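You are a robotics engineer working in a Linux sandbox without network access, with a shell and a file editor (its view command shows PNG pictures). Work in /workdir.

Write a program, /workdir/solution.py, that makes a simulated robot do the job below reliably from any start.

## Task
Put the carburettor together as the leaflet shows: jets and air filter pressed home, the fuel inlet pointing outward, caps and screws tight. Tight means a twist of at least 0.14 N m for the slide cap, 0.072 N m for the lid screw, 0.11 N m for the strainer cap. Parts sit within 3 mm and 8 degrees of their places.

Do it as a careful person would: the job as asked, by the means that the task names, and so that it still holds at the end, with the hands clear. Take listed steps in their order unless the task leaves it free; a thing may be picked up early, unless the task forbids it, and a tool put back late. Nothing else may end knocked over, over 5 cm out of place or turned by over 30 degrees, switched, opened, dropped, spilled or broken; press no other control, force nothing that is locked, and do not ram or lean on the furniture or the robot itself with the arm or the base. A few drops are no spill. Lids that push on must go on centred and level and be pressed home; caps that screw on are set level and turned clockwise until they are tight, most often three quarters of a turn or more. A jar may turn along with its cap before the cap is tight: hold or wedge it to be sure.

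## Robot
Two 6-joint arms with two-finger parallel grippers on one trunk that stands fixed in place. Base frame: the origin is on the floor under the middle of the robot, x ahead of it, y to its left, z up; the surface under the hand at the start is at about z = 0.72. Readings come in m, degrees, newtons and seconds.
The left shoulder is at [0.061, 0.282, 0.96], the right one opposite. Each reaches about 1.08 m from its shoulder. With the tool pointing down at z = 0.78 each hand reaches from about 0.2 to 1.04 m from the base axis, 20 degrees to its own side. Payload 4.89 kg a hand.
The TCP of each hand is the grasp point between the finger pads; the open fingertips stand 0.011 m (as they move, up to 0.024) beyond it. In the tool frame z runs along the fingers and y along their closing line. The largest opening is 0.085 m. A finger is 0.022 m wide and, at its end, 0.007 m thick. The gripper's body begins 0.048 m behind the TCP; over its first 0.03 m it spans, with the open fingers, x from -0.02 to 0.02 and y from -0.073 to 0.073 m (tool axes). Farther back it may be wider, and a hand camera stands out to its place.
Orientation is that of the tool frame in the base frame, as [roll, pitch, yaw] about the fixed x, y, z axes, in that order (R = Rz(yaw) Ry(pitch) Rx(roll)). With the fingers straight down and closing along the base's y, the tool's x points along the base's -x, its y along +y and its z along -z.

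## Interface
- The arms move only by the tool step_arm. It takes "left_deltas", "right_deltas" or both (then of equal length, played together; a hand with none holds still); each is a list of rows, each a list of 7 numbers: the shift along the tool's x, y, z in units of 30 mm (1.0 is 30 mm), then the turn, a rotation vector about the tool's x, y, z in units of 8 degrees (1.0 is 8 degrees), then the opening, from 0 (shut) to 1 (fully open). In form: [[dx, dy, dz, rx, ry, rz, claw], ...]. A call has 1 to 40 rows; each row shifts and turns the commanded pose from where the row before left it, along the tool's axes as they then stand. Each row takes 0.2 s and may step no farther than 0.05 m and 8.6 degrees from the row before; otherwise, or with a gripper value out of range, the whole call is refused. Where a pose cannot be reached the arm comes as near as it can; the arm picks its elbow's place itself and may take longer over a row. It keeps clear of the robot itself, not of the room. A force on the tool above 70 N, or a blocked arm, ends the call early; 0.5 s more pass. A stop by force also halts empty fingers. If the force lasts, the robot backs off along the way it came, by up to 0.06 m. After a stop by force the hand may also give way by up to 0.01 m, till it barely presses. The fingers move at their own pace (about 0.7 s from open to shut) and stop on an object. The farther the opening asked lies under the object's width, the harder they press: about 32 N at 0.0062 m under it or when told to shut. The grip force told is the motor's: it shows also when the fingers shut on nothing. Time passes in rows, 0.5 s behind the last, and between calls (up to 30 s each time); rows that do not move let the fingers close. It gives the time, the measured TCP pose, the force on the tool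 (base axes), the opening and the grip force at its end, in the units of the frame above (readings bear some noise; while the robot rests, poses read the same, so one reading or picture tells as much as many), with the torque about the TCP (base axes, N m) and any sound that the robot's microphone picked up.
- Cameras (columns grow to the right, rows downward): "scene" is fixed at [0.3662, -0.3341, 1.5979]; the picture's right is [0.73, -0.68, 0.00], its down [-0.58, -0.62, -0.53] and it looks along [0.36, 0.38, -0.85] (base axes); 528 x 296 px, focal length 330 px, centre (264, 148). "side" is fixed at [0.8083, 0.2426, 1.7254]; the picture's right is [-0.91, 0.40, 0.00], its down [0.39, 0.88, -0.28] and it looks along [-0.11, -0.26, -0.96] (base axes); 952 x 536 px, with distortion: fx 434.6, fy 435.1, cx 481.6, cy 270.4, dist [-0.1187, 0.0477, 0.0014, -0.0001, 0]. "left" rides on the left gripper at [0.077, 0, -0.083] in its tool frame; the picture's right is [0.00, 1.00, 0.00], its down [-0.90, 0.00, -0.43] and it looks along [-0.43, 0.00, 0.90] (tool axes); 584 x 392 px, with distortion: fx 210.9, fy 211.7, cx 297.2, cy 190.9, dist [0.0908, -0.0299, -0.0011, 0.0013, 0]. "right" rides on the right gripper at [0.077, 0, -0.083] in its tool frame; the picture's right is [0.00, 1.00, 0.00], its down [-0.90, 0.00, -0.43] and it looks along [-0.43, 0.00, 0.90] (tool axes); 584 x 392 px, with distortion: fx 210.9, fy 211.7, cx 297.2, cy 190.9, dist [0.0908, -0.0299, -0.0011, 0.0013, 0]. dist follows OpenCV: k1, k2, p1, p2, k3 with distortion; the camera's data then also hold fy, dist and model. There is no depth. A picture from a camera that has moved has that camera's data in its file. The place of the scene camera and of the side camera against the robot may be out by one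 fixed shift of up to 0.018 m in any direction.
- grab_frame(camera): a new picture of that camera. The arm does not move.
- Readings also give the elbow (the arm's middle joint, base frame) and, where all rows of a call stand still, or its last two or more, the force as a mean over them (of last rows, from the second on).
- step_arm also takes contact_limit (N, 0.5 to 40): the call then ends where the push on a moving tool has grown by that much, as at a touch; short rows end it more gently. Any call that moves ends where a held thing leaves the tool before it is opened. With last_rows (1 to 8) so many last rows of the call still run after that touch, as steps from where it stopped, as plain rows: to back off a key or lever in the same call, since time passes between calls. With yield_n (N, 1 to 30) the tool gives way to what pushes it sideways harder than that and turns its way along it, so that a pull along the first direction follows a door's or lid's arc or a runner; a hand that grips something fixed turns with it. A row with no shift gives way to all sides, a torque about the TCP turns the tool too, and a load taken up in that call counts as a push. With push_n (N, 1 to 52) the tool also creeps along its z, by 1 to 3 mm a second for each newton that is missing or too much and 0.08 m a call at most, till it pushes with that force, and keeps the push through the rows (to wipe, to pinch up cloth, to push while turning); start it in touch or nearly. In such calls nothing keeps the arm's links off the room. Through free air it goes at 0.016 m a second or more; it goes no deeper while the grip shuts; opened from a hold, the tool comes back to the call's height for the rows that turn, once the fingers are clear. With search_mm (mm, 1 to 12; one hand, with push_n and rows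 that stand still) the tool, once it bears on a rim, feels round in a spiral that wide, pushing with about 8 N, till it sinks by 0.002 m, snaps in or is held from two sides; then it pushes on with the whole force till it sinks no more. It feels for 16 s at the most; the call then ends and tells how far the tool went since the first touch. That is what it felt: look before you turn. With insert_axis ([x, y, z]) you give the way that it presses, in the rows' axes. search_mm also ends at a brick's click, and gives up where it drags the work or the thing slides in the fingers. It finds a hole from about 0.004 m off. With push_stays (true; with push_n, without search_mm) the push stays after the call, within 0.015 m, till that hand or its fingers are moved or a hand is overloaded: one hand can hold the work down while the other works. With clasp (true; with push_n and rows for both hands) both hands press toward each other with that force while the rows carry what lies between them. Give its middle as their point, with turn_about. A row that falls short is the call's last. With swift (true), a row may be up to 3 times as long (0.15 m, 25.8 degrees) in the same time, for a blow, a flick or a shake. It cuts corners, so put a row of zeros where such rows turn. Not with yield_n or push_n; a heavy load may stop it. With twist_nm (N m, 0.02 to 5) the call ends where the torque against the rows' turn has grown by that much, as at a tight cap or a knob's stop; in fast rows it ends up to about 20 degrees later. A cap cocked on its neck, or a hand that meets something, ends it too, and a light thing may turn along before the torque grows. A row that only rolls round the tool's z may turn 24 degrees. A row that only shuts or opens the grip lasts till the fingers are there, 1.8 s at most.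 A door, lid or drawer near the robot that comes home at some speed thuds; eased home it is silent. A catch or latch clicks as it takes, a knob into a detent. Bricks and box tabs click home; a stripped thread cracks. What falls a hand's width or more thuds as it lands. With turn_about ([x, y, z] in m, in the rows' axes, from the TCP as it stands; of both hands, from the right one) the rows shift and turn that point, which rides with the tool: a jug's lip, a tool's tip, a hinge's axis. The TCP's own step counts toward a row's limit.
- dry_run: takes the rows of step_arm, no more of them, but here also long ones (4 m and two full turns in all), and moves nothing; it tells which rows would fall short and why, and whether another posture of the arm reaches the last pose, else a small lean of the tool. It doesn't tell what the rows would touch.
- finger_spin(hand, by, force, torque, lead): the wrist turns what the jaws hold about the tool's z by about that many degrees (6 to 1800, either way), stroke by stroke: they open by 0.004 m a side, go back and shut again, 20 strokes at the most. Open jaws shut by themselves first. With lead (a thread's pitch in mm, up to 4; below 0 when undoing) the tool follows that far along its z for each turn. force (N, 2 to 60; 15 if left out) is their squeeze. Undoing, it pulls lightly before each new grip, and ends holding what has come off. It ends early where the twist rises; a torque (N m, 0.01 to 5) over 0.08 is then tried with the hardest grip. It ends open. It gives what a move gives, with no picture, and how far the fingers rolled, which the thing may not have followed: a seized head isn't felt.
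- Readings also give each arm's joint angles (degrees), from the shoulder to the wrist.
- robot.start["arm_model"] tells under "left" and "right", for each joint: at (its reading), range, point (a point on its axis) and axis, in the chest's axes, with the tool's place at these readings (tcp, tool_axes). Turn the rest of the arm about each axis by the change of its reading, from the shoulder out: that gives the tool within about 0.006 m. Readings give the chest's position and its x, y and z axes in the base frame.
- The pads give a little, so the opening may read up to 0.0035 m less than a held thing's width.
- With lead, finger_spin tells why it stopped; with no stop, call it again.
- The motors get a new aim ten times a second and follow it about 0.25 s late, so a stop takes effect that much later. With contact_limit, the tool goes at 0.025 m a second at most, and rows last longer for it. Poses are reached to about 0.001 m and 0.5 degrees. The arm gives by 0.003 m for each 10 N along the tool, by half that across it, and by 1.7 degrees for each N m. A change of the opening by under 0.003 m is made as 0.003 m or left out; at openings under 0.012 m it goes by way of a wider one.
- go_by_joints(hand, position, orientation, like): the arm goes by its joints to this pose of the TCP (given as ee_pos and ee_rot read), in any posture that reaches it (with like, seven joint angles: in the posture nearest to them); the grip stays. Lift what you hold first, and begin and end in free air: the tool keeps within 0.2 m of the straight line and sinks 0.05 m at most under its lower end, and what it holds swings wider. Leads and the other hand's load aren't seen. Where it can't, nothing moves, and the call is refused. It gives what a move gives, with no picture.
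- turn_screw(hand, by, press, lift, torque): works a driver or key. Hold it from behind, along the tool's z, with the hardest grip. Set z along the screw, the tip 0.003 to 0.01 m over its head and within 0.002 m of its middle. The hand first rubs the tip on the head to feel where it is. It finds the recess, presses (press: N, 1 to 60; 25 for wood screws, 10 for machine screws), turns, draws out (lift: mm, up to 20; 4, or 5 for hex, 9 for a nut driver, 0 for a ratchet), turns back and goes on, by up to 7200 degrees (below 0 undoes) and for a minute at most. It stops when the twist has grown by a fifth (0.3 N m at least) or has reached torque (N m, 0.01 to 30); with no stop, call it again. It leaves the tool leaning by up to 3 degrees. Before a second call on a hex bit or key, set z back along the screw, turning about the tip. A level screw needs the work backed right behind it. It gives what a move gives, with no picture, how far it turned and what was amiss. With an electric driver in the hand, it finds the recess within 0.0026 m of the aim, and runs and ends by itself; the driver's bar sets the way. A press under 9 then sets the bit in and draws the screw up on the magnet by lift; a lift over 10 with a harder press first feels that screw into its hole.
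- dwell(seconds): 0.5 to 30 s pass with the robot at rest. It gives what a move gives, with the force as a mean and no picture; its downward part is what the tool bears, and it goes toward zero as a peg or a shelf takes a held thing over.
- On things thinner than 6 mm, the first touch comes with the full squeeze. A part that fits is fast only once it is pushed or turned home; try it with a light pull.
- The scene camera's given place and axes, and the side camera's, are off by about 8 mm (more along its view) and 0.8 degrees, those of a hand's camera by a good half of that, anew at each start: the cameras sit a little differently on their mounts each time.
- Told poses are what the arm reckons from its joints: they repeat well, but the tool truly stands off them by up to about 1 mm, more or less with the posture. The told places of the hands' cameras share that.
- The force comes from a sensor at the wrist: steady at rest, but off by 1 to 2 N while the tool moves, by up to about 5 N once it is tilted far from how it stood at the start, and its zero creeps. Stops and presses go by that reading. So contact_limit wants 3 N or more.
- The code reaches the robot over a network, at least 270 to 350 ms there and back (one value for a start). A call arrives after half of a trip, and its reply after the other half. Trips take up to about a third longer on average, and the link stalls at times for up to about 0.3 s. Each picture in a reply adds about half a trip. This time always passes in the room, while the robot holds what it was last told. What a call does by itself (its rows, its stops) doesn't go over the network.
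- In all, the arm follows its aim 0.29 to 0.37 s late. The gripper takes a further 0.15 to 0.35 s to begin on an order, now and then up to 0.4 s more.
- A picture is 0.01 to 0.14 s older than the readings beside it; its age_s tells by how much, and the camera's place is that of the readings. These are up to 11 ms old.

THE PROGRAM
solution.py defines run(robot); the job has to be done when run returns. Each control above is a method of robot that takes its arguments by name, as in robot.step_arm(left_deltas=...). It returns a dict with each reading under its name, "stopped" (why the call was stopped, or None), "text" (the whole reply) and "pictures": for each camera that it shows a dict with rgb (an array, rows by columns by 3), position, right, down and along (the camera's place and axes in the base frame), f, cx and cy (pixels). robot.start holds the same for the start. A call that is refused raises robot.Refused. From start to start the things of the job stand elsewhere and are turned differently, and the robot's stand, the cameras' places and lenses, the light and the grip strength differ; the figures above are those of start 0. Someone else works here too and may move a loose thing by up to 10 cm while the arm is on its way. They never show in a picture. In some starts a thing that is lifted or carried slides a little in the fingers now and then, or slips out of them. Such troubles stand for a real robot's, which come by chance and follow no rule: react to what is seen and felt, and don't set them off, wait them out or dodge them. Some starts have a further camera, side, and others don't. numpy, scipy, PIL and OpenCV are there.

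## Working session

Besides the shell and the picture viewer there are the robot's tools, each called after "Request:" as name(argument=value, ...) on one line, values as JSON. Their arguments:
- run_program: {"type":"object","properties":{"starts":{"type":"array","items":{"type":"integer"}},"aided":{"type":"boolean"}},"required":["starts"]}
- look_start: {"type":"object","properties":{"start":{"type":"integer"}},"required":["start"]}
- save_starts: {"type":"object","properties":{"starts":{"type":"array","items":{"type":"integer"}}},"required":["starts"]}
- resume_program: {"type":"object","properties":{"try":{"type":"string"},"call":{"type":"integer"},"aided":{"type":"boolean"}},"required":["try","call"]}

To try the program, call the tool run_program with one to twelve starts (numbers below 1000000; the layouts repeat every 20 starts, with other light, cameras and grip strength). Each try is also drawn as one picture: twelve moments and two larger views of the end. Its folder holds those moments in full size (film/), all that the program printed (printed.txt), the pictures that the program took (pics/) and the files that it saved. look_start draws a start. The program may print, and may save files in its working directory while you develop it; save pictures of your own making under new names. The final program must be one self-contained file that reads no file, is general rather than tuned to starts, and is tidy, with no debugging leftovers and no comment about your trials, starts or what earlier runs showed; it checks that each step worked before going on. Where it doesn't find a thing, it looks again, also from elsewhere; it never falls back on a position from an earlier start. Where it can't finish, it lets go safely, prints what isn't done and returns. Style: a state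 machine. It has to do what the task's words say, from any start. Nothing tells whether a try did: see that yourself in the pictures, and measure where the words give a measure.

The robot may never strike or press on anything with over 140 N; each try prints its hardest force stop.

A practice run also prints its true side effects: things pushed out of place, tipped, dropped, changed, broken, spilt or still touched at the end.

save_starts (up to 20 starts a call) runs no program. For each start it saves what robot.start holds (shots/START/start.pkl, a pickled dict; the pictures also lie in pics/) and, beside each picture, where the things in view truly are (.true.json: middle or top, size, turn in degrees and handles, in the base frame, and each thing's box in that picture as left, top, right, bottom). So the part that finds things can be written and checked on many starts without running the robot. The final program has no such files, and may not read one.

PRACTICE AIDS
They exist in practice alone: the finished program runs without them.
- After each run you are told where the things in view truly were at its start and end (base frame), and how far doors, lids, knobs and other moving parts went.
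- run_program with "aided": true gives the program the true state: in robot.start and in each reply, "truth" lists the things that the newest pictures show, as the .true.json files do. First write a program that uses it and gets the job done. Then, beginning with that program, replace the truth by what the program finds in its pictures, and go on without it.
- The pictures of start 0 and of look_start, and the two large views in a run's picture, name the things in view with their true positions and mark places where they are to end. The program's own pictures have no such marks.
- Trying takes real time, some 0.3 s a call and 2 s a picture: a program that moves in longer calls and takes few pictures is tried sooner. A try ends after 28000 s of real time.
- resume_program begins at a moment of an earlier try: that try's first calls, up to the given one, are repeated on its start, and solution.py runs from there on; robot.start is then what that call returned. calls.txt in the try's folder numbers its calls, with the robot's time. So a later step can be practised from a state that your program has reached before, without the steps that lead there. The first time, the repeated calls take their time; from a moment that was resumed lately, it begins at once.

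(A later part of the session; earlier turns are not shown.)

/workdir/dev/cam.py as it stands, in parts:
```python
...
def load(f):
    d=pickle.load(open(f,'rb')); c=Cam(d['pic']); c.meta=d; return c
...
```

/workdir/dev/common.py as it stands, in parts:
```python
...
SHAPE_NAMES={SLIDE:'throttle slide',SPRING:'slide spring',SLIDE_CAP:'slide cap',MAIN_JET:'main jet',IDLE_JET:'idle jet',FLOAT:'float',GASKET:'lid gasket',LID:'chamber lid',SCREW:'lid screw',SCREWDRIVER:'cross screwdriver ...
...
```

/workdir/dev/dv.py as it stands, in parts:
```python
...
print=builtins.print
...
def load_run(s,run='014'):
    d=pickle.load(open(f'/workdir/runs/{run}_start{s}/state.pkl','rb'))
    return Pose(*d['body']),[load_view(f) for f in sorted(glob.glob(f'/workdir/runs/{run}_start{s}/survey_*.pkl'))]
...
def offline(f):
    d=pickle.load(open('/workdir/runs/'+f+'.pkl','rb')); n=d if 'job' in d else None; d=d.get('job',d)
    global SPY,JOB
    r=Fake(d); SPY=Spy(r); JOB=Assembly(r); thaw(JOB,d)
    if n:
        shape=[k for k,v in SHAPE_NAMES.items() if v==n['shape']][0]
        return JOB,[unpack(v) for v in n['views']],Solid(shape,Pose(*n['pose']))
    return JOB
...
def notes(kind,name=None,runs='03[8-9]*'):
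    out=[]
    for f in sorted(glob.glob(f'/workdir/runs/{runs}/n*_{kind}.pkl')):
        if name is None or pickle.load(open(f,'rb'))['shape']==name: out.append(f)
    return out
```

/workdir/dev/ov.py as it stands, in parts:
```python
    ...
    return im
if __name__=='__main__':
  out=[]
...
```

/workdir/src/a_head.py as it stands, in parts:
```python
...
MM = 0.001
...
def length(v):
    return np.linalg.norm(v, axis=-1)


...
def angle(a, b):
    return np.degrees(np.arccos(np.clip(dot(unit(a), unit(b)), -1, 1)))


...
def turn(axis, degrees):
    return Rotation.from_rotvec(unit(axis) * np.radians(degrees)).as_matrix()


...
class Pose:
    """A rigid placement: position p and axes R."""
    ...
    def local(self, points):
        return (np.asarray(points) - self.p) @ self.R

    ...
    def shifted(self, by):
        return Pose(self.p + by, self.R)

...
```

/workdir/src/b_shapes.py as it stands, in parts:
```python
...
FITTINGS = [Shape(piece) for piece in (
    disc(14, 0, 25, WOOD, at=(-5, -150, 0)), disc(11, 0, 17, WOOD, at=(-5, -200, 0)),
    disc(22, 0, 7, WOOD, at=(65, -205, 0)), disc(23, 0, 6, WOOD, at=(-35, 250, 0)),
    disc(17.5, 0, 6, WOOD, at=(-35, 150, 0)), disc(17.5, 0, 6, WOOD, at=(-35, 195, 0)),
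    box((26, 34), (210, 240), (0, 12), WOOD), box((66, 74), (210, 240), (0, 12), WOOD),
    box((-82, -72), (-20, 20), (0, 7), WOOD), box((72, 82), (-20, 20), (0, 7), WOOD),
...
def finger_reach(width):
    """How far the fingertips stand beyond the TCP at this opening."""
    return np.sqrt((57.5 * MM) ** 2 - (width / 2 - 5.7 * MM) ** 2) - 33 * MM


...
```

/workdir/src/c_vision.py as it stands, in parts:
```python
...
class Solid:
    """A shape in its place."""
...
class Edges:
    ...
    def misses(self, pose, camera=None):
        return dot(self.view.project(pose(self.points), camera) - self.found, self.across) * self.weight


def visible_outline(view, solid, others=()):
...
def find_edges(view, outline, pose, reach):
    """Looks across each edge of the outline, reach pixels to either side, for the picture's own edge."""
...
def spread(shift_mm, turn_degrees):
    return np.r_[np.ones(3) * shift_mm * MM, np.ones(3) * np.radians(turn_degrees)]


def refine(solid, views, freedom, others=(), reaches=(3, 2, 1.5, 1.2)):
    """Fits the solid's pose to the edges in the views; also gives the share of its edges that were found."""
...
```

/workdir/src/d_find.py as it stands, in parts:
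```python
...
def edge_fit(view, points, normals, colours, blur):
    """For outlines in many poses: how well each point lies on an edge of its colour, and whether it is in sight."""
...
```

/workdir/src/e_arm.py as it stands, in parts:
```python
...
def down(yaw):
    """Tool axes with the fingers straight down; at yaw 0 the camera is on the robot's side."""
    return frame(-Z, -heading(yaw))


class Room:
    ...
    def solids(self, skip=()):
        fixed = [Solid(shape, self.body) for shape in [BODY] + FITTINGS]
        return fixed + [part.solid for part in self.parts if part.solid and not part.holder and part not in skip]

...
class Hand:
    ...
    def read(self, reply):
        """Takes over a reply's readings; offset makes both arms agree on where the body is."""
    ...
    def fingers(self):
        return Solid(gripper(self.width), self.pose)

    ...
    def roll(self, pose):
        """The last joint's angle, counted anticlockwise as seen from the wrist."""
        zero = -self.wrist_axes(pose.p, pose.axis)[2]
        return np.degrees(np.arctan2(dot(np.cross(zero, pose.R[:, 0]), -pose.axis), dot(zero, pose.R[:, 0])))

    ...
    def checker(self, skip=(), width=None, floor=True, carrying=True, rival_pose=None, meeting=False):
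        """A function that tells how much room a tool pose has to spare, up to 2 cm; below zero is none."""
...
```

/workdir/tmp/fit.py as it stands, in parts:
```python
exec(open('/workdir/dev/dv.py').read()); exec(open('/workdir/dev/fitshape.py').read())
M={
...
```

View /workdir/tmp/a.png

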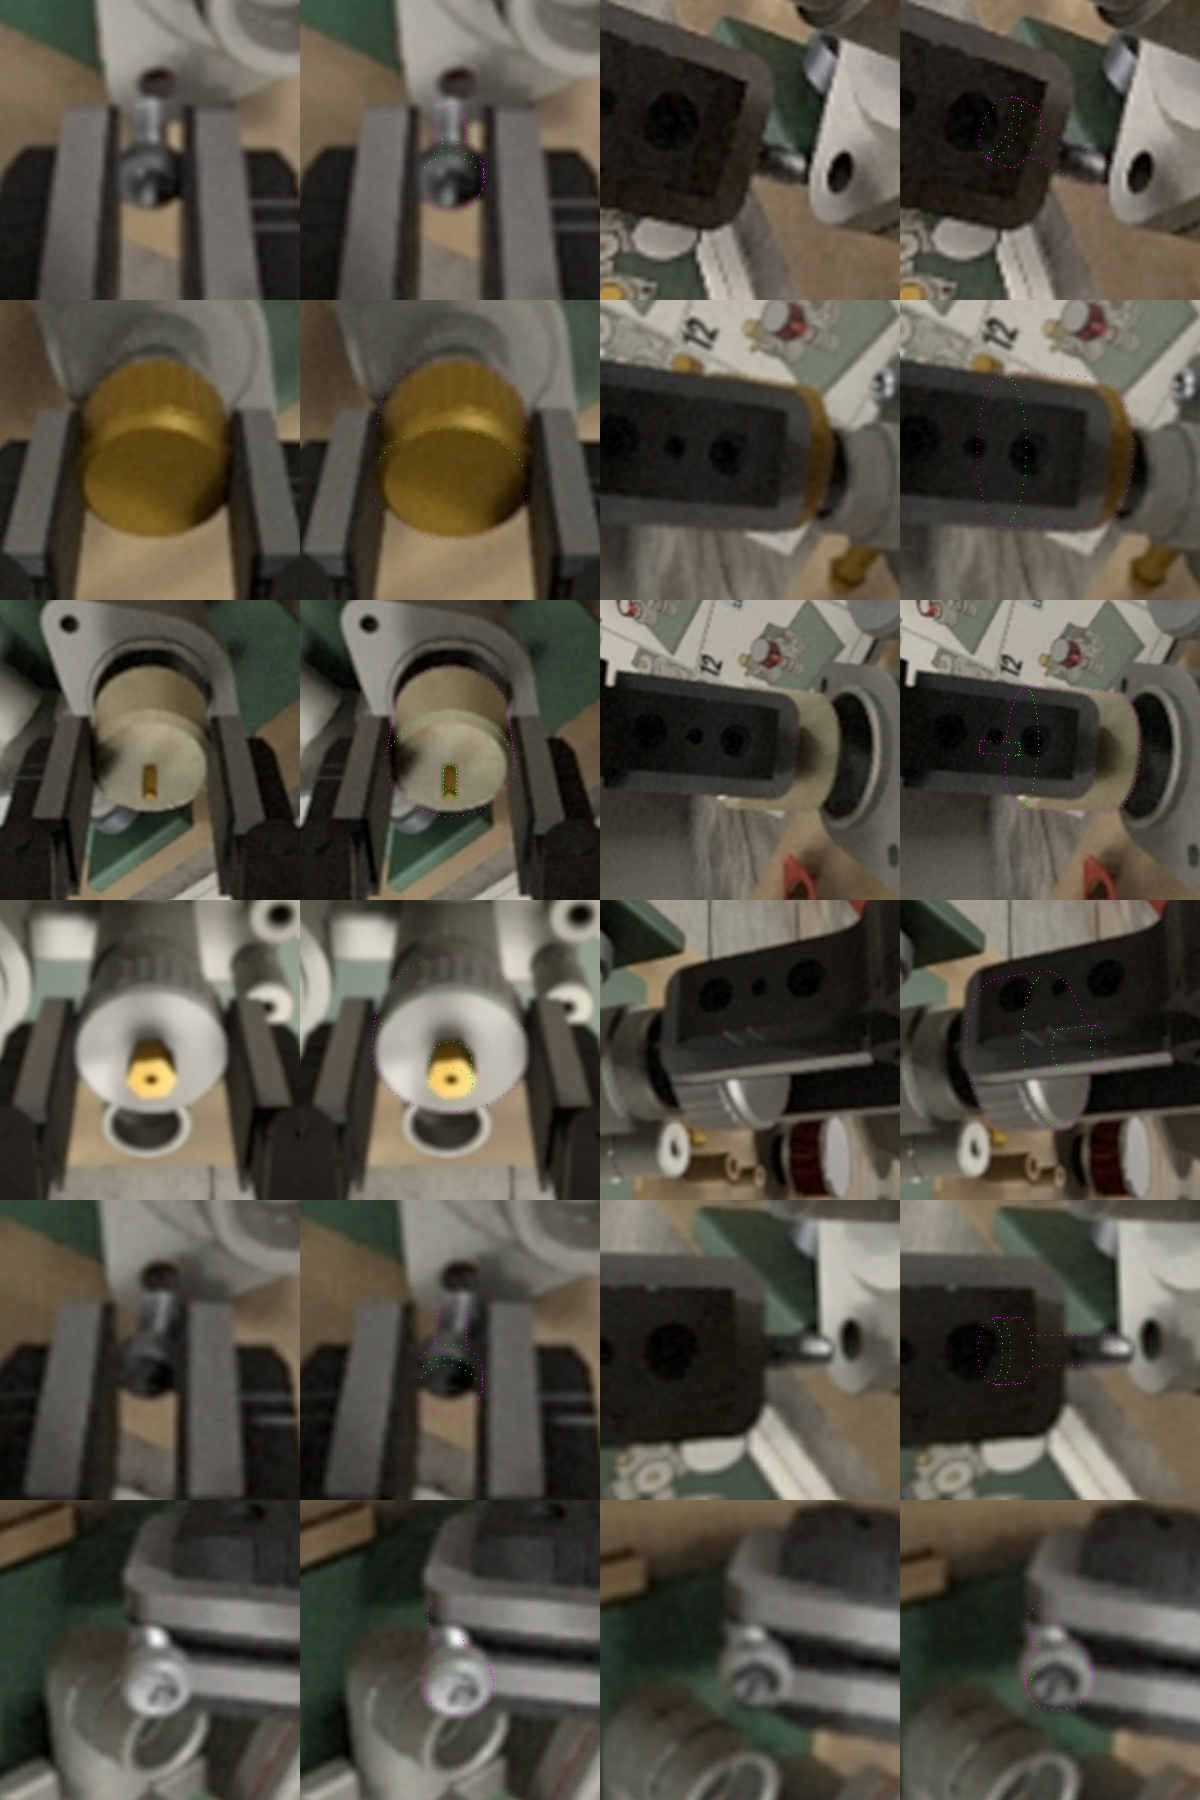

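```bash
cd /workdir && cat > tmp/trk.py <<'E'
exec(open('dev/dv.py').read())
def case(f):
    name=f[len('/workdir/runs/'):-4]
    job,views,seen=offline(name)
    hand=job.part.holder
    tool=Pose(*pickle.load(open(f,'rb'))['job']['hands'][hand.side]['pose'])
    hand.pose=tool
    screens=[hand.fingers]+([s for s in job.room.solids() if s.shape not in FITTINGS] if 'held' in f else [])
    truth=pickle.load(open(f,'rb'))['truth']
    t=min(truth[SHAPE_NAMES[seen.shape]],key=lambda t:length(t['centre']-seen.middle))
    return name,hand,views,screens,seen,t
def fitness(solid,views,screens):
    out=[]
    for v in views:
        o=visible_outline(v,solid,screens)
        if len(o.points)<3: out.append((0,0,0)); continue
        e=find_edges(v,o,solid.pose,1.5)
        m=np.abs(e.misses(solid.pose))/e.weight
        ef=edge_fit(v,solid.pose(o.points)[None],(o.normals@solid.pose.R.T)[None],o.inner,0)[0][0]
        out.append((len(o.points),np.sum(e.weight**2*np.exp(-0.5*(m/0.5)**2)),ef.sum()))
    return np.array(out)
if __name__=='__main__':
  for f in notes('held')+notes('passing'):
    name,hand,views,screens,seen,t=case(f)
    h0,s0=refine(hand.held,views,spread(1,0.3),screens,(3,2,1.5,1.2))
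    f0=fitness(h0,views,screens)
    line=f"{name[9:]:18s} {SHAPE_NAMES[seen.shape]:16s} tilt {angle(h0.pose.axis,Z):4.1f}/{t['tilt']} err {((h0.middle-t['centre'])*1e3).round(1)} n {f0[:,0]} share {s0:.2f} {f0[:,1].sum()/f0[:,0].sum():.2f} {f0[:,2].sum()/f0[:,0].sum():.2f} |"
    pivot=hand.pose((finger_reach(0)-5*MM)*Z)
    for deg in (-16,-8,-4,4,8,16):
        g=Solid(h0.shape,Pose(pivot,turn(hand.pose.R[:,1],deg))*Pose(-pivot)*h0.pose)
        h1,s1=refine(g,views,spread(2,0.3),screens,(3,2,1.5,1.2)); f1=fitness(h1,views,screens)
        line+=f" {100*(s1-s0):+3.0f}/{100*(f1[:,1].sum()/f1[:,0].sum()-f0[:,1].sum()/f0[:,0].sum()):+3.0f}/{100*(f1[:,2].sum()/f1[:,0].sum()-f0[:,2].sum()/f0[:,0].sum()):+3.0f}"
    print(line,flush=True)
E
time python3 tmp/trk.py > tmp/trk.out 2>&1; sort -k2,3 tmp/trk.out | sed 's/  */ /g' | cut -c1-200
```

```text
27/n0868_held air filter tilt 0.3/0 err [-0.6 0.8 -1.8] n [286. 325.] share 0.51 0.31 0.22 | -14/-11/-23 -9/ -8/-14 -9/ -6/ -6 -12/ -6/ -6 -13/ -9/ -9 -11/-11/-13
29/n0958_held air filter tilt 0.2/0 err [1.1 1.1 5.3] n [268. 328.] share 0.40 0.22 -0.03 | -3/ -2/ +6 +4/ +3/ +9 -2/ -3/ +0 -3/ -1/ +0 -1/ -2/ +2 -2/ -2/ +1
25/n0488_held chamber lid tilt 0.1/0 err [-0.1 -0.3 -0.2] n [327. 306.] share 0.70 0.42 0.21 | -22/-18/-18 -26/-18/-12 -23/-14/ -6 -16/-10/ -6 -22/-16/-13 -29/-21/-17
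26/n0456_held chamber lid tilt 0.0/0 err [ 1. -1.8 0.2] n [335. 296.] share 0.49 0.28 0.13 | +3/ -3/-13 +1/ -5/-10 -0/ -3/ -4 +13/ +8/ -2 +3/ +1/ -5 +1/ -3/-10
27/n0456_held chamber lid tilt 0.2/1 err [-0. 0.6 -0. ] n [323. 302.] share 0.77 0.44 0.19 | -30/-21/-16 -33/-19/ -7 -19/-11/ -2 -18/-10/ -3 -31/-19/ -9 -32/-22/-14
29/n0515_held chamber lid tilt 0.2/0 err [0.2 0.5 0.2] n [329. 298.] share 0.68 0.38 0.12 | -23/-16/-11 -24/-15/ -6 -19/-11/ -2 -14/ -8/ -5 -17/-11/ -6 -19/-15/-11
27/n0653_held cross screwdriver tilt 0.5/86 err [ 1.5 3.3 -0.2] n [231. 143.] share 0.67 0.41 0.12 | -21/-21/-13 -12/-14/-10 -14/-11/ -9 -20/-19/-13 -20/-21/-15 -24/-23/-18
27/n0683_held cross screwdriver tilt 0.6/87 err [1.9 2.6 0.2] n [239. 155.] share 0.54 0.34 0.11 | -2/-13/-11 -0/ -9/ -8 +8/ -4/ -8 -10/-15/-10 -12/-15/ -9 -17/-17/-14
29/n0726_held cross screwdriver tilt 0.3/86 err [3.2 3.3 0.5] n [237. 144.] share 0.66 0.39 0.04 | -15/-20/ -7 -21/-18/ -4 -20/-15/ -5 -17/-17/ -8 -15/-18/-10 -25/-25/-11
29/n0742_held cross screwdriver tilt 0.5/87 err [2.2 3.7 0.1] n [238. 147.] share 0.62 0.40 0.04 | -14/-18/ -6 -10/-17/ -5 -7/-12/ -4 -14/-17/ -7 -19/-20/ -9 -17/-22/-11
29/n0770_held cross screwdriver tilt 0.4/87 err [ 3.6 2.8 -0.1] n [241. 148.] share 0.51 0.24 0.00 | +2/ -4/ -4 -0/ -4/ -3 +4/ +0/ -4 -9/ -2/ -0 -2/ -3/ -1 -16/-10/ -3
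25/n0417_held float tilt 0.1/0 err [ 0.7 0.2 -1.3] n [134. 116.] share 0.54 0.37 0.27 | -7/-13/-17 -3/ -6/ -9 +5/ -1/ -4 +8/ +0/ +1 -6/ -9/ -5 -19/-16/-19
26/n0379_held float tilt 0.3/0 err [-0. 0.2 -1.2] n [131. 67.] share 0.64 0.36 0.18 | -6/ -2/ -8 -10/ -5/ -7 +4/ +5/ -2 -7/ -0/ +1 -14/ -6/ -3 -6/ -6/-11
27/n0380_held float tilt 0.2/0 err [-1.2 0.6 -0.7] n [144. 67.] share 0.45 0.30 0.20 | -3/ -8/-14 +5/ +2/ -3 +13/ +7/ +1 -0/ -2/ -2 +5/ -0/ -5 +3/ -4/-10
28/n0381_held float tilt 0.2/1 err [ 0.5 -0.7 -1.8] n [135. 67.] share 0.52 0.31 0.14 | -2/ -2/ -9 +2/ +1/ -6 +13/ +5/ -2 -6/ -3/ -2 -9/ -8/ -4 -7/ -8/-10
29/n0435_held float tilt 0.4/1 err [-0.7 0.1 -1.5] n [135. 56.] share 0.50 0.34 0.17 | -8/ -9/ -9 -1/ -5/ -2 +9/ +2/ +3 -7/ -9/ -2 -6/-12/ -7 -8/-11/-12
27/n0761_held fuel strainer tilt 0.3/0 err [ 0.1 0.6 -0.6] n [84. 45.] share 0.74 0.42 0.13 | -10/-10/-15 -17/-14/-10 -0/ -2/ -1 -7/ -2/ -1 -10/ -6/ -7 -28/-15/ -8
29/n0850_held fuel strainer tilt 0.1/0 err [1.2 1.2 0.5] n [79. 42.] share 0.57 0.31 0.07 | -8/ -9/-12 -7/ -9/ -5 -4/ -3/ -0 +0/ +0/ +0 -7/ -5/ -4 -8/ -5/ -4
25/n0377_held idle jet tilt 0.3/0 err [-0.1 -0.2 -0.9] n [57. 22.] share 0.80 0.55 0.35 | -30/-27/-25 -10/-14/-18 -1/ +2/ +1 -8/ -3/ -9 -10/ -7/-25 -25/-21/-28
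26/n0340_held idle jet tilt 0.3/1 err [-0.3 -0.1 2.3] n [47. 22.] share 0.59 0.40 0.14 | -4/ -5/-14 -6/-13/-13 -13/ -6/-11 +4/ +2/ +5 +5/ -1/ -7 -5/ -7/-14
27/n0343_held idle jet tilt 0.3/1 err [-0.8 0.1 -1.6] n [49. 22.] share 0.72 0.53 0.18 | -24/-27/-15 -14/-17/-11 -2/ -4/ +1 +6/ -2/ -4 -10/-16/-13 -18/-14/-17
28/n0343_held idle jet tilt 0.1/0 err [ 0.4 -0.8 -0.8] n [48. 22.] share 0.79 0.53 0.22 | -31/-26/-16 -23/-13/-11 -19/-12/ -3 -6/ -4/ -6 -31/-19/-13 -37/-23/-19
29/n0396_held idle jet tilt 0.2/0 err [-0. 0.2 0.3] n [47. 22.] share 0.83 0.53 0.29 | -28/-21/-18 -18/-14/-14 -5/ -5/ +2 -10/ -9/ -5 -21/-17/-19 -37/-25/-24
25/n0453_held lid gasket tilt 0.1/1 err [ 0.2 0.5 -0.1] n [199. 140.] share 0.71 0.52 0.60 | -31/-30/-49 -23/-18/-33 -15/-13/-13 -18/-12/ -8 -34/-28/-39 -21/-23/-49
26/n0413_held lid gasket tilt 0.2/0 err [ 0.7 -0.8 -0.5] n [198. 150.] share 0.60 0.45 0.51 | -2/-11/-29 -6/-12/-25 -2/ -1/ -3 -7/ -9/ -9 -23/-23/-36 -6/-16/-41
27/n0414_held lid gasket tilt 0.5/2 err [-1. 0.2 -0.6] n [198. 169.] share 0.68 0.51 0.60 | -26/-25/-37 -24/-25/-29 -14/-10/ -9 -25/-20/-22 -31/-27/-34 -22/-25/-46
28/n0414_held lid gasket tilt 0.6/2 err [ 0.6 -1.6 -0.8] n [203. 112.] share 0.69 0.49 0.58 | -25/-23/-49 -28/-21/-26 -25/-16/-17 -9/ -7/ -6 -32/-22/-25 -32/-25/-43
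29/n0475_held lid gasket tilt 0.3/2 err [-0.5 1. -0.3] n [201. 92.] share 0.72 0.51 0.60 | -31/-30/-50 -22/-20/-29 -15/-15/-14 -9/ -4/ -3 -29/-21/-26 -30/-28/-43
25/n0550_held lid screw tilt 0.2/0 err [ 0.4 0.4 -2.4] n [93. 23.] share 0.66 0.36 0.18 | +4/ +2/ -3 -2/ -1/ -1 -2/ +2/ -1 -7/ -0/ -1 -13/ -3/ -2 -11/ -6/ -8
25/n0611_held lid screw tilt 0.3/1 err [-1.9 0.5 0.4] n [79. 19.] share 0.67 0.36 0.05 | -18/ -5/ -8 -13/ -1/ +1 -20/ -5/ +2 -11/ -2/ -3 -12/ -3/ -5 -12/ -5/ -6
25/n0616_held lid screw tilt 0.1/7 err [-0.5 1. -2.3] n [78. 26.] share 0.47 0.34 0.16 | -2/ -5/ +1 +6/ -1/ +3 +6/ +0/ -3 +3/ +0/ +3 +2/ +3/ +1 +0/ -2/ -3
27/n0541_held lid screw tilt 0.2/2 err [ 0.3 -0.6 0.4] n [85. 21.] share 0.60 0.33 0.09 | +1/ -1/ -1 -3/ +2/ -3 +11/ +8/ -3 +3/ +3/ +3 -3/ +0/ -3 -7/ -2/ +6
27/n0596_held lid screw tilt 0.3/4 err [-0.1 -1.1 1.1] n [89. 21.] share 0.51 0.28 0.12 | -9/ -7/-12 -6/ -0/-10 +1/ +3/ -4 +0/ +2/ +2 +1/ -0/ -2 +10/ +9/ +1
29/n0577_held lid screw tilt 0.2/1 err [-0.6 1. 0.8] n [85. 19.] share 0.56 0.34 0.14 | +22/ +5/ -5 +18/ +6/ -5 +18/ +6/ -5 +11/ +4/ -2 +2/ -1/ -0 -4/ -5/ -2
29/n0666_held lid screw tilt 0.3/1 err [ 1.1 0.9 -1.3] n [90. 22.] share 0.52 0.31 0.05 | +4/ -4/ -7 +6/ +1/ -4 +5/ -1/ -2 +4/ +5/ +2 +14/ +7/ +5 +3/ +3/ -2
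25/n0290_held main jet tilt 0.2/1 err [-0.9 -0.2 0.1] n [71. 39.] share 0.71 0.48 0.34 | -15/-17/-25 -18/-16/-22 -19/-12/ -7 -12/ -9/-23 -13/-13/-26 -10/-13/-33
26/n0283_held main jet tilt 0.3/0 err [-0.1 -0. 0.9] n [59. 41.] share 0.63 0.43 0.34 | -15/-17/-28 -6/ -9/-23 -7/ -3/ -5 -7/ -4/-20 -2/ -4/-25 -8/ -8/-32
27/n0289_held main jet tilt 0.2/0 err [-1.4 0.9 -0.5] n [62. 41.] share 0.60 0.46 0.33 | -9/-15/-21 -9/-13/-20 -13/-12/ -5 -9/-10/-14 +3/ -3/-21 -1/ -9/-29
28/n0285_held main jet tilt 0.2/0 err [-0.1 -0.6 -0.1] n [64. 32.] share 0.71 0.49 0.35 | -27/-21/-21 -12/-14/-20 -13/ -8/ -2 -12/ -7/-11 -11/-11/-24 -16/-16/-31
29/n0322_held main jet tilt 0.2/1 err [ 0.6 0.9 -0. ] n [62. 32.] share 0.68 0.48 0.33 | -3/-11/-20 -6/-11/-16 +0/ -5/-15 -9/ -7/ -7 -6/-11/-22 -7/-16/-25
25/n0186_held slide cap tilt 0.3/0 err [ 0.1 0.4 -0.3] n [148. 68.] share 0.57 0.37 0.31 | +2/ -7/-17 -18/-13/-11 +7/ +1/ -0 -2/ -3/ +1 -1/ -5/ -6 -23/-17/-22
26/n0198_held slide cap tilt 0.2/1 err [ 0.6 -0.3 -0.2] n [141. 46.] share 0.61 0.37 0.28 | -10/ -7/-13 -10/ -6/ -8 +6/ +2/ -3 -0/ -1/ -2 -8/ -7/-14 -9/-11/-20
27/n0191_held slide cap tilt 0.1/0 err [-1.2 -0. -0.4] n [143. 48.] share 0.64 0.38 0.32 | -7/ -4/-13 -9/ -3/-10 -10/ -5/ -2 -7/ -2/ +1 -10/ -6/-10 -26/-13/-19
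28/n0190_held slide cap tilt 0.3/0 err [ 0.7 -0.9 -1. ] n [140. 45.] share 0.58 0.36 0.30 | -1/ -1/-11 -5/ -5/ -6 -1/ +0/ -3 -4/ -2/ +1 -17/-13/ -6 -32/-18/-20
29/n0195_held slide cap tilt 0.2/0 err [-0.2 -0.4 0.5] n [149. 46.] share 0.68 0.40 0.22 | -13/ -8/-12 -16/ -8/ -7 -7/ -4/ -1 -4/ -5/ -0 -11/ -7/ -5 -23/-12/-13
25/n0147_held slide spring tilt 0.3/1 err [-0.1 -1. -0.4] n [65. 33.] share 0.72 0.43 0.16 | -6/ -7/-16 -7/ -9/-15 -14/ -9/-10 -11/ -8/-10 -17/-10/-16 -18/-14/-21
26/n0161_held slide spring tilt 0.2/1 err [ 0.1 -0.4 -0.3] n [73. 33.] share 0.67 0.35 0.07 | -17/ -4/ -7 -15/ -3/ -5 -23/ -8/ -9 -3/ +1/ -6 -4/ -0/ -8 -24/-12/-12
27/n0156_held slide spring tilt 0.1/1 err [-0.9 0.3 -1. ] n [69. 34.] share 0.63 0.39 0.15 | -8/ -8/-15 -15/ -9/-14 -4/ -7/ -6 -2/ -3/ -1 -3/ -5/ -9 -11/ -8/-14
28/n0153_held slide spring tilt 0.0/1 err [ 0.2 -1.2 0.1] n [66. 32.] share 0.63 0.37 0.12 | -11/ -8/-17 -17/-14/-17 -16/ -8/ -9 -11/ -5/ -5 -13/ -7/-12 -12/ -8/-16
29/n0154_held slide spring tilt 0.2/1 err [-0. 0.1 0.3] n [66. 34.] share 0.67 0.40 0.24 | +1/ -6/-12 -5/ -5/-11 -7/ -5/ -7 -5/ -3/ -5 -9/ -8/-16 -9/ -6/-20
27/n0801_held strainer cap tilt 0.2/0 err [-0.2 0.1 -0.3] n [79. 40.] share 0.56 0.36 0.24 | -9/-10/-11 +1/ -3/ +0 +4/ +0/ -2 +7/ +5/ -1 -0/ +2/ -3 -5/ -2/ -3
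29/n0887_held strainer cap tilt 0.4/0 err [ 0.5 0.3 -0.6] n [83. 51.] share 0.64 0.41 0.27 | -5/ -5/ +4 +2/ -1/ +4 -2/ +0/ +2 -7/ -1/ -1 -5/ -2/ +2 -6/ -5/ +0
24/n0117_held throttle slide tilt 0.3/0 err [ 0.1 -0.4 -0.5] n [106. 44.] share 0.81 0.53 0.34 | -29/-26/-21 -30/-23/-14 -17/-12/ -2 -29/-19/-15 -27/-23/-21 -26/-21/-25
25/n0104_held throttle slide tilt 0.1/0 err [-0.4 -0.3 0.1] n [112. 43.] share 0.61 0.43 0.36 | -11/-15/-18 -11/-13/-11 +8/ +3/ +5 -10/ -9/-11 +3/ -5/-21 -18/-17/-25
26/n0122_held throttle slide tilt 0.5/0 err [ 1. -0.7 -0.4] n [111. 45.] share 0.78 0.54 0.36 | -19/-21/-22 -26/-22/-15 -20/-17/ -1 -30/-21/ -8 -31/-25/-22 -21/-23/-26
27/n0118_held throttle slide tilt 0.3/0 err [-0.4 -0.3 -0.4] n [124. 45.] share 0.80 0.56 0.40 | -27/-26/-19 -27/-29/-13 -15/-14/ +0 -23/-20/-13 -25/-23/-22 -28/-26/-28
28/n0120_held throttle slide tilt 0.2/0 err [ 0.4 -1. -0.3] n [106. 43.] share 0.69 0.44 0.34 | -19/-16/-17 -22/-19/-13 -5/ -5/ +3 -27/-16/ -9 -22/-13/-18 -26/-20/-23
29/n0116_held throttle slide tilt 0.1/1 err [0.1 0.4 0.9] n [114. 44.] share 0.70 0.45 0.36 | -22/-17/-18 -22/-17/-11 -17/ -4/ +2 -17/-11/ -7 -26/-18/-18 -26/-21/-24
27/n0636_passing cross screwdriver tilt 42.9/44 err [-0.9 2.4 -2.4] n [190. 154.] share 0.73 0.45 0.10 | -38/-32/-18 -36/-28/-12 -30/-19/ -7 -39/-25/ -6 -39/-28/-12 -31/-29/-15
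27/n0716_passing cross screwdriver tilt 44.5/42 err [ 0.5 3.2 -2.1] n [266. 271.] share 0.42 0.26 0.11 | -10/-14/-17 -5/-12/-14 -12/-12/-10 -1/ -2/ +7 -13/-13/ -9 -11/-15/-15
29/n0707_passing cross screwdriver tilt 42.9/44 err [-0.1 2.9 -2.1] n [192. 158.] share 0.69 0.41 0.09 | -38/-29/-16 -30/-24/-12 -26/-17/ -7 -36/-23/ -7 -34/-24/-12 -28/-27/-14
29/n0800_passing cross screwdriver tilt 44.8/42 err [-0.2 4.2 0.1] n [271. 261.] share 0.59 0.37 0.12 | -28/-27/-18 -29/-26/-15 -27/-23/-13 -30/-21/ -6 -34/-25/-12 -33/-29/-17
25/n0359_passing idle jet tilt 45.1/43 err [-0.9 -0.2 -0.5] n [38. 37.] share 0.85 0.59 0.39 | -36/-32/-46 -35/-35/-40 +8/ +6/ +1 -19/-15/ -5 -52/-42/-43 -25/-27/-37
26/n0321_passing idle jet tilt 44.3/46 err [-0.7 0.4 0.1] n [37. 37.] share 0.92 0.59 0.41 | -30/-24/-45 -35/-29/-44 -19/-12/ -5 -11/ -4/ -1 -42/-38/-48 -44/-37/-40
27/n0326_passing idle jet tilt 45.7/42 err [-0.8 -0.4 0.1] n [38. 37.] share 0.75 0.52 0.37 | -29/-25/-42 -27/-30/-40 +13/ +8/ +1 -10/ -8/ -7 -29/-27/-26 -33/-33/-42
28/n0325_passing idle jet tilt 44.3/46 err [-1.4 0.3 0.2] n [38. 37.] share 0.95 0.60 0.37 | -41/-30/-43 -54/-38/-32 -16/-10/ -4 -7/ +1/ -1 -64/-44/-43 -49/-40/-35
29/n0381_passing idle jet tilt 41.1/40 err [ 0. 0.9 -0.6] n [40. 39.] share 0.69 0.44 0.39 | -22/-17/-45 -30/-26/-40 +3/ +5/ +3 -5/ -2/ -5 -33/-29/-35 -16/-20/-39
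25/n0534_passing lid screw tilt 40.3/37 err [-0.1 0.1 0. ] n [78. 86.] share 0.73 0.46 0.31 | -14/-18/-30 -23/-17/-18 -12/ -7/ -4 +3/ +1/ +0 -32/-25/-26 -23/-16/-24
25/n0590_passing lid screw tilt 40.5/41 err [-0.5 -0.5 -0.7] n [75. 81.] share 0.49 0.25 0.17 | -2/ -5/-17 -2/ -5/-17 +3/ +3/ -1 +14/+14/ +9 +11/+11/ +8 -7/ -1/-13
26/n0533_passing lid screw tilt 40.4/41 err [-0.4 -1. -0.5] n [74.] share 0.70 0.39 0.20 | -8/ -8/-21 -10/ -9/-21 -8/ +0/ -3 -18/-10/-16 -19/ -8/-15 -22/-14/-19
26/n0539_passing lid screw tilt 40.4/41 err [-0.1 -0.6 -0.4] n [76.] share 0.64 0.38 0.15 | +9/ -5/-17 -6/-10/-14 -11/ -8/-12 -14/ -9/-10 -19/-10/-12 -18/-14/-14
26/n0569_passing lid screw tilt 40.3/39 err [-0.5 -0.6 -0.8] n [79.] share 0.65 0.36 0.13 | -15/-12/-15 -4/ -6/-10 -1/ +1/ -1 -8/ -7/ -3 -6/ -3/ -5 -21/-17/-14
26/n0575_passing lid screw tilt 40.3/39 err [-0.2 -0.7 -1. ] n [78.] share 0.63 0.38 0.14 | -6/-13/-15 -2/ -7/-12 -14/-12/-12 -5/ -5/ -2 -3/ -4/ -4 -24/-19/-12
27/n0521_passing lid screw tilt 40.3/39 err [-0.5 0. -0.3] n [79. 85.] share 0.76 0.51 0.31 | -25/-23/-31 -25/-24/-25 -5/ -2/ +1 +0/ +1/ +0 -24/-22/-27 -23/-20/-31
27/n0582_passing lid screw tilt 40.2/33 err [-0.6 1.5 -1.4] n [77. 81.] share 0.45 0.31 0.12 | -1/ -5/ -9 +20/+12/+19 +14/ +7/+17 +9/ +1/ +0 +7/ -7/-19 +10/ -7/-14
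29/n0559_passing lid screw tilt 40.0/39 err [ 0.8 0.5 -0.1] n [80. 85.] share 0.63 0.37 0.31 | -13/-11/-28 -17/-14/-32 -0/ +3/ -2 -0/ +3/ -1 -14/ -9/-17 -11/-13/-36
29/n0646_passing lid screw tilt 40.6/39 err [ 1.3 0.9 -0.4] n [78. 82.] share 0.67 0.38 0.25 | -4/ -7/-28 -18/-14/-27 -3/ -0/ +1 -10/ -3/ -0 -24/-12/ -8 -20/-15/-25
25/n0272_passing main jet tilt 41.9/42 err [-0.4 -0.1 0.2] n [48. 48.] share 0.81 0.58 0.36 | -25/-29/-42 -27/-28/-39 -1/ -5/ +1 -11/ -8/ +0 -33/-36/-40 -34/-38/-42
26/n0263_passing main jet tilt 41.8/42 err [-0.8 0.7 0.8] n [48. 49.] share 0.82 0.51 0.34 | -25/-23/-39 -23/-21/-35 -9/ -3/ -1 -12/ -5/ -2 -27/-26/-41 -29/-28/-41
27/n0269_passing main jet tilt 42.5/43 err [-1.5 0.4 -0. ] n [48. 46.] share 0.78 0.55 0.32 | -30/-34/-39 -17/-16/-14 -2/ -4/ -1 +2/ -1/ +0 -29/-31/-34 -20/-27/-39
28/n0269_passing main jet tilt 41.9/42 err [-1. -0.4 1. ] n [48. 47.] share 0.88 0.56 0.33 | -48/-34/-39 -35/-26/-35 -11/ -5/ -1 -9/ -4/ -2 -38/-32/-40 -48/-40/-39
29/n0302_passing main jet tilt 41.8/42 err [-0.4 0.7 0.3] n [48. 46.] share 0.80 0.51 0.33 | -26/-26/-40 -27/-30/-35 +3/ +1/ +0 -2/ -1/ -1 -32/-27/-37 -33/-32/-40
real	2m21.382s
user	2m20.651s
sys	0m0.306s
```

```bash
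cd /workdir && tail -22 runs/038_start25/log.txt | cut -c1-200; ls runs/038_start25/c06*; sed -n '/^5[0-9][0-9] /,$p' runs/038_start26/log.txt | cut -c1-200 | head -50; grep -A6 "align air" runs/038_start29/log.txt | cut -c1-200
```

```text
align: no clear way for the left arm
616 recover far lid screw  t=1745 real=952
618 carry far lid screw  t=1750 real=954
618 align far lid screw  t=1750 real=954
align: no clear way for the left arm
618 recover far lid screw  t=1750 real=955
620 carry far lid screw  t=1754 real=956
620 set_aside far lid screw  t=1754 real=956
set_aside: no clear way for the left arm
620 recover far lid screw  t=1754 real=957
622 carry far lid screw  t=1757 real=958
622 set_aside far lid screw  t=1757 real=958
set_aside: no clear way for the left arm
622 recover far lid screw  t=1757 real=959
624 carry far lid screw  t=1761 real=960
624 set_aside far lid screw  t=1761 real=960
set_aside: no clear way for the left arm
624 recover far lid screw  t=1761 real=961
626 finish far lid screw  t=1764 real=963
Not done: far lid screw, screwdriver, strainer, strainer cap, air filter.
finish: no clear way for the left arm
END 626 None real=963
runs/038_start25/c0601.pkl
runs/038_start25/c0616.pkl
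runs/038_start25/c0618.pkl
runs/038_start25/c0620.pkl
runs/038_start25/c0622.pkl
runs/038_start25/c0624.pkl
runs/038_start25/c0626.pkl
503 pick near lid screw  t=1351 real=741
   503: grip left passing 16.00 1.11 0.00 True 
   506: pre-grasp 0.67 0.56  | err [ 0.1 -0.1  0.4] tilt 80/80
   507: approach True -0.37 
pick: the fingers shut to 0.0 mm, not on the near lid screw
512 recover near lid screw  t=1374 real=754
514 locate near lid screw  t=1376 real=755
   521: locate 3 0.29 0.71 7.58  | err [ 0.5 -0.2  0.6] tilt 80/80
521 pick near lid screw  t=1399 real=765
   521: grip left passing 16.00 1.45 0.00 True 
   524: pre-grasp 0.68 0.69  | err [-0.1 -0.2  0.3] tilt 80/80
   525: approach True -0.37 
529 carry near lid screw  t=1420 real=775
529 hand_over near lid screw  t=1420 real=775
   533: passing 1 0.70 [-0.2  0.5  0. ]mm [-0. -0. -0.]deg  | err [-0.4 -1.  -0.5] tilt 40/41
hand_over: the near lid screw does not show in the fingers
533 recover near lid screw  t=1436 real=786
535 carry near lid screw  t=1441 real=788
535 hand_over near lid screw  t=1441 real=788
   539: passing 1 0.62 [0.  0.  0.1]mm [0. 0. 0.]deg  | err [-0.2 -0.6 -0.4] tilt 40/41
hand_over: the near lid screw does not show in the fingers
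539 recover near lid screw  t=1454 real=798
541 carry near lid screw  t=1459 real=799
541 set_aside near lid screw  t=1459 real=799
547 locate near lid screw  t=1475 real=807
   554: locate 3 0.34 0.67 13.68  | err [0.8 0.1 0.6] tilt 80/80
554 pick near lid screw  t=1495 real=815
   554: grip left passing 16.00 1.51 0.00 True 
   560: pre-grasp 0.70 0.46  | err [ 1.  -0.3  0.3] tilt 80/80
   561: approach True -0.57 
565 carry near lid screw  t=1521 real=826
565 hand_over near lid screw  t=1521 real=826
   569: passing 1 0.65 [ 0.1 -0.1  0.1]mm [0. 0. 0.]deg  | err [-0.5 -0.5 -0.9] tilt 40/39
hand_over: the near lid screw does not show in the fingers
569 recover near lid screw  t=1532 real=836
571 carry near lid screw  t=1538 real=837
571 hand_over near lid screw  t=1538 real=837
   575: passing 1 0.63 [ 0.2 -0.2  0. ]mm [0. 0. 0.]deg  | err [-0.3 -0.7 -0.9] tilt 40/39
hand_over: the near lid screw does not show in the fingers
575 recover near lid screw  t=1550 real=848
577 finish near lid screw  t=1556 real=850
Not done: near lid screw, far lid screw, screwdriver, strainer, strainer cap, air filter.
END 583 None real=861
951 align air filter  t=2932 real=1770
   958: held 2 0.41 [ 0.2 -0.4 -0.4]mm [-0.2 -0.2 -0. ]deg  | err [1.4 1.1 5.3] tilt 0/0
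959 insert air filter  t=2967 real=1787
   964: lowered True [-52.02  -0.23  73.09] [ 1.9 -2.3  0.1] 
      [965 step_arm] the right tool went since the first touch: [0.001, 0.0003, -0.0008]
   965: searched [-52.21   0.16  66.5 ] [ 0.8 -0.3  7.6] 
965 release air filter  t=2994 real=1813
```

```bash
cd /workdir && cat > tmp/p25.py <<'E'
exec(open('dev/dv.py').read())
job=offline('038_start25/c0618')
R,L=job.hands
for h in job.hands: print(h.side,job.room.body.local(h.pose.p)*1e3,h.pose.axis,h.roll(h.pose),h.width)
sp=L.checker()
print('start',sp(L.aim),'goal',sp(Pose((0.38,0.32,1.04),down(0))))
for name,d in dict(back=-L.aim.axis,up=Z,negx=-X,y=Y,x=X,ny=-Y).items():
    print(name,[round(sp(L.aim.shifted(d*k*0.01))*1e3,1) for k in range(12)])
job,views,seen=offline('038_start26/n0533_passing')
giver=job.part.holder; taker=giver.other
for h in job.hands: print(h.side,job.room.body.local(h.pose.p)*1e3,h.pose.axis,h.roll(h.pose),h.width)
print(views[0].fingers.pose.p,taker.pose.p)
print(job.room.body.local(seen.middle)*1e3,seen.pose.axis)
sp=taker.checker()
print(sp(taker.pose))
E
python3 tmp/p25.py
```

```text
right [ 27.3032  52.1544 124.1184] [ 0.1182  0.0296 -0.9925] 157.50492888469867 0.009
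left [ 75.4339  99.5811 102.3199] [ 0.0253 -0.8989 -0.4375] -16.542660061688238 0.085
start 0.018757567284419192 goal 0.02
back [np.float64(18.8), 20.0, 20.0, 20.0, 20.0, 20.0, np.float64(18.0), np.float64(10.4), np.float64(2.7), np.float64(-5.0), np.float64(-12.6), np.float64(-20.3)]
up [np.float64(18.8), np.float64(11.0), np.float64(3.8), np.float64(-4.9), np.float64(-9.0), np.float64(-8.5), np.float64(-11.6), np.float64(-14.4), np.float64(-13.8), np.float64(-12.7), np.float64(-14.5), np.float64(-11.8)]
negx [np.float64(18.8), np.float64(18.7), np.float64(9.9), np.float64(2.3), np.float64(-7.4), np.float64(-13.8), np.float64(-19.7), np.float64(-20.1), np.float64(-18.9), np.float64(-16.7), np.float64(-18.7), np.float64(-17.0)]
y [np.float64(18.8), 20.0, 20.0, 20.0, 20.0, 20.0, np.float64(12.8), np.float64(4.2), np.float64(-4.3), np.float64(-12.9), np.float64(-21.5), np.float64(-30.1)]
x [np.float64(18.8), np.float64(18.3), np.float64(17.1), np.float64(15.9), np.float64(14.7), np.float64(16.0), 20.0, 20.0, 20.0, 20.0, np.float64(16.4), np.float64(7.8)]
ny [np.float64(18.8), np.float64(10.4), np.float64(1.1), np.float64(-7.3), np.float64(-13.7), np.float64(-20.0), np.float64(-23.7), np.float64(-20.2), np.float64(-26.2), np.float64(-24.8), np.float64(-25.3), np.float64(-27.1)]
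right [-143.4434  -87.6614  164.5149] [ 0.6368  0.5645 -0.5252] -46.75407365949756 0.0504
left [-139.6158  -29.8799  139.7159] [ 0.0818 -0.6423 -0.7621] 107.86547266315522 0.004
[ 0.497  -0.038   0.8969] [ 0.497  -0.038   0.8969]
[-138.8488  -52.6447  131.1197] [-0.0803 -0.6435  0.7613]
0.012483292669434716
```

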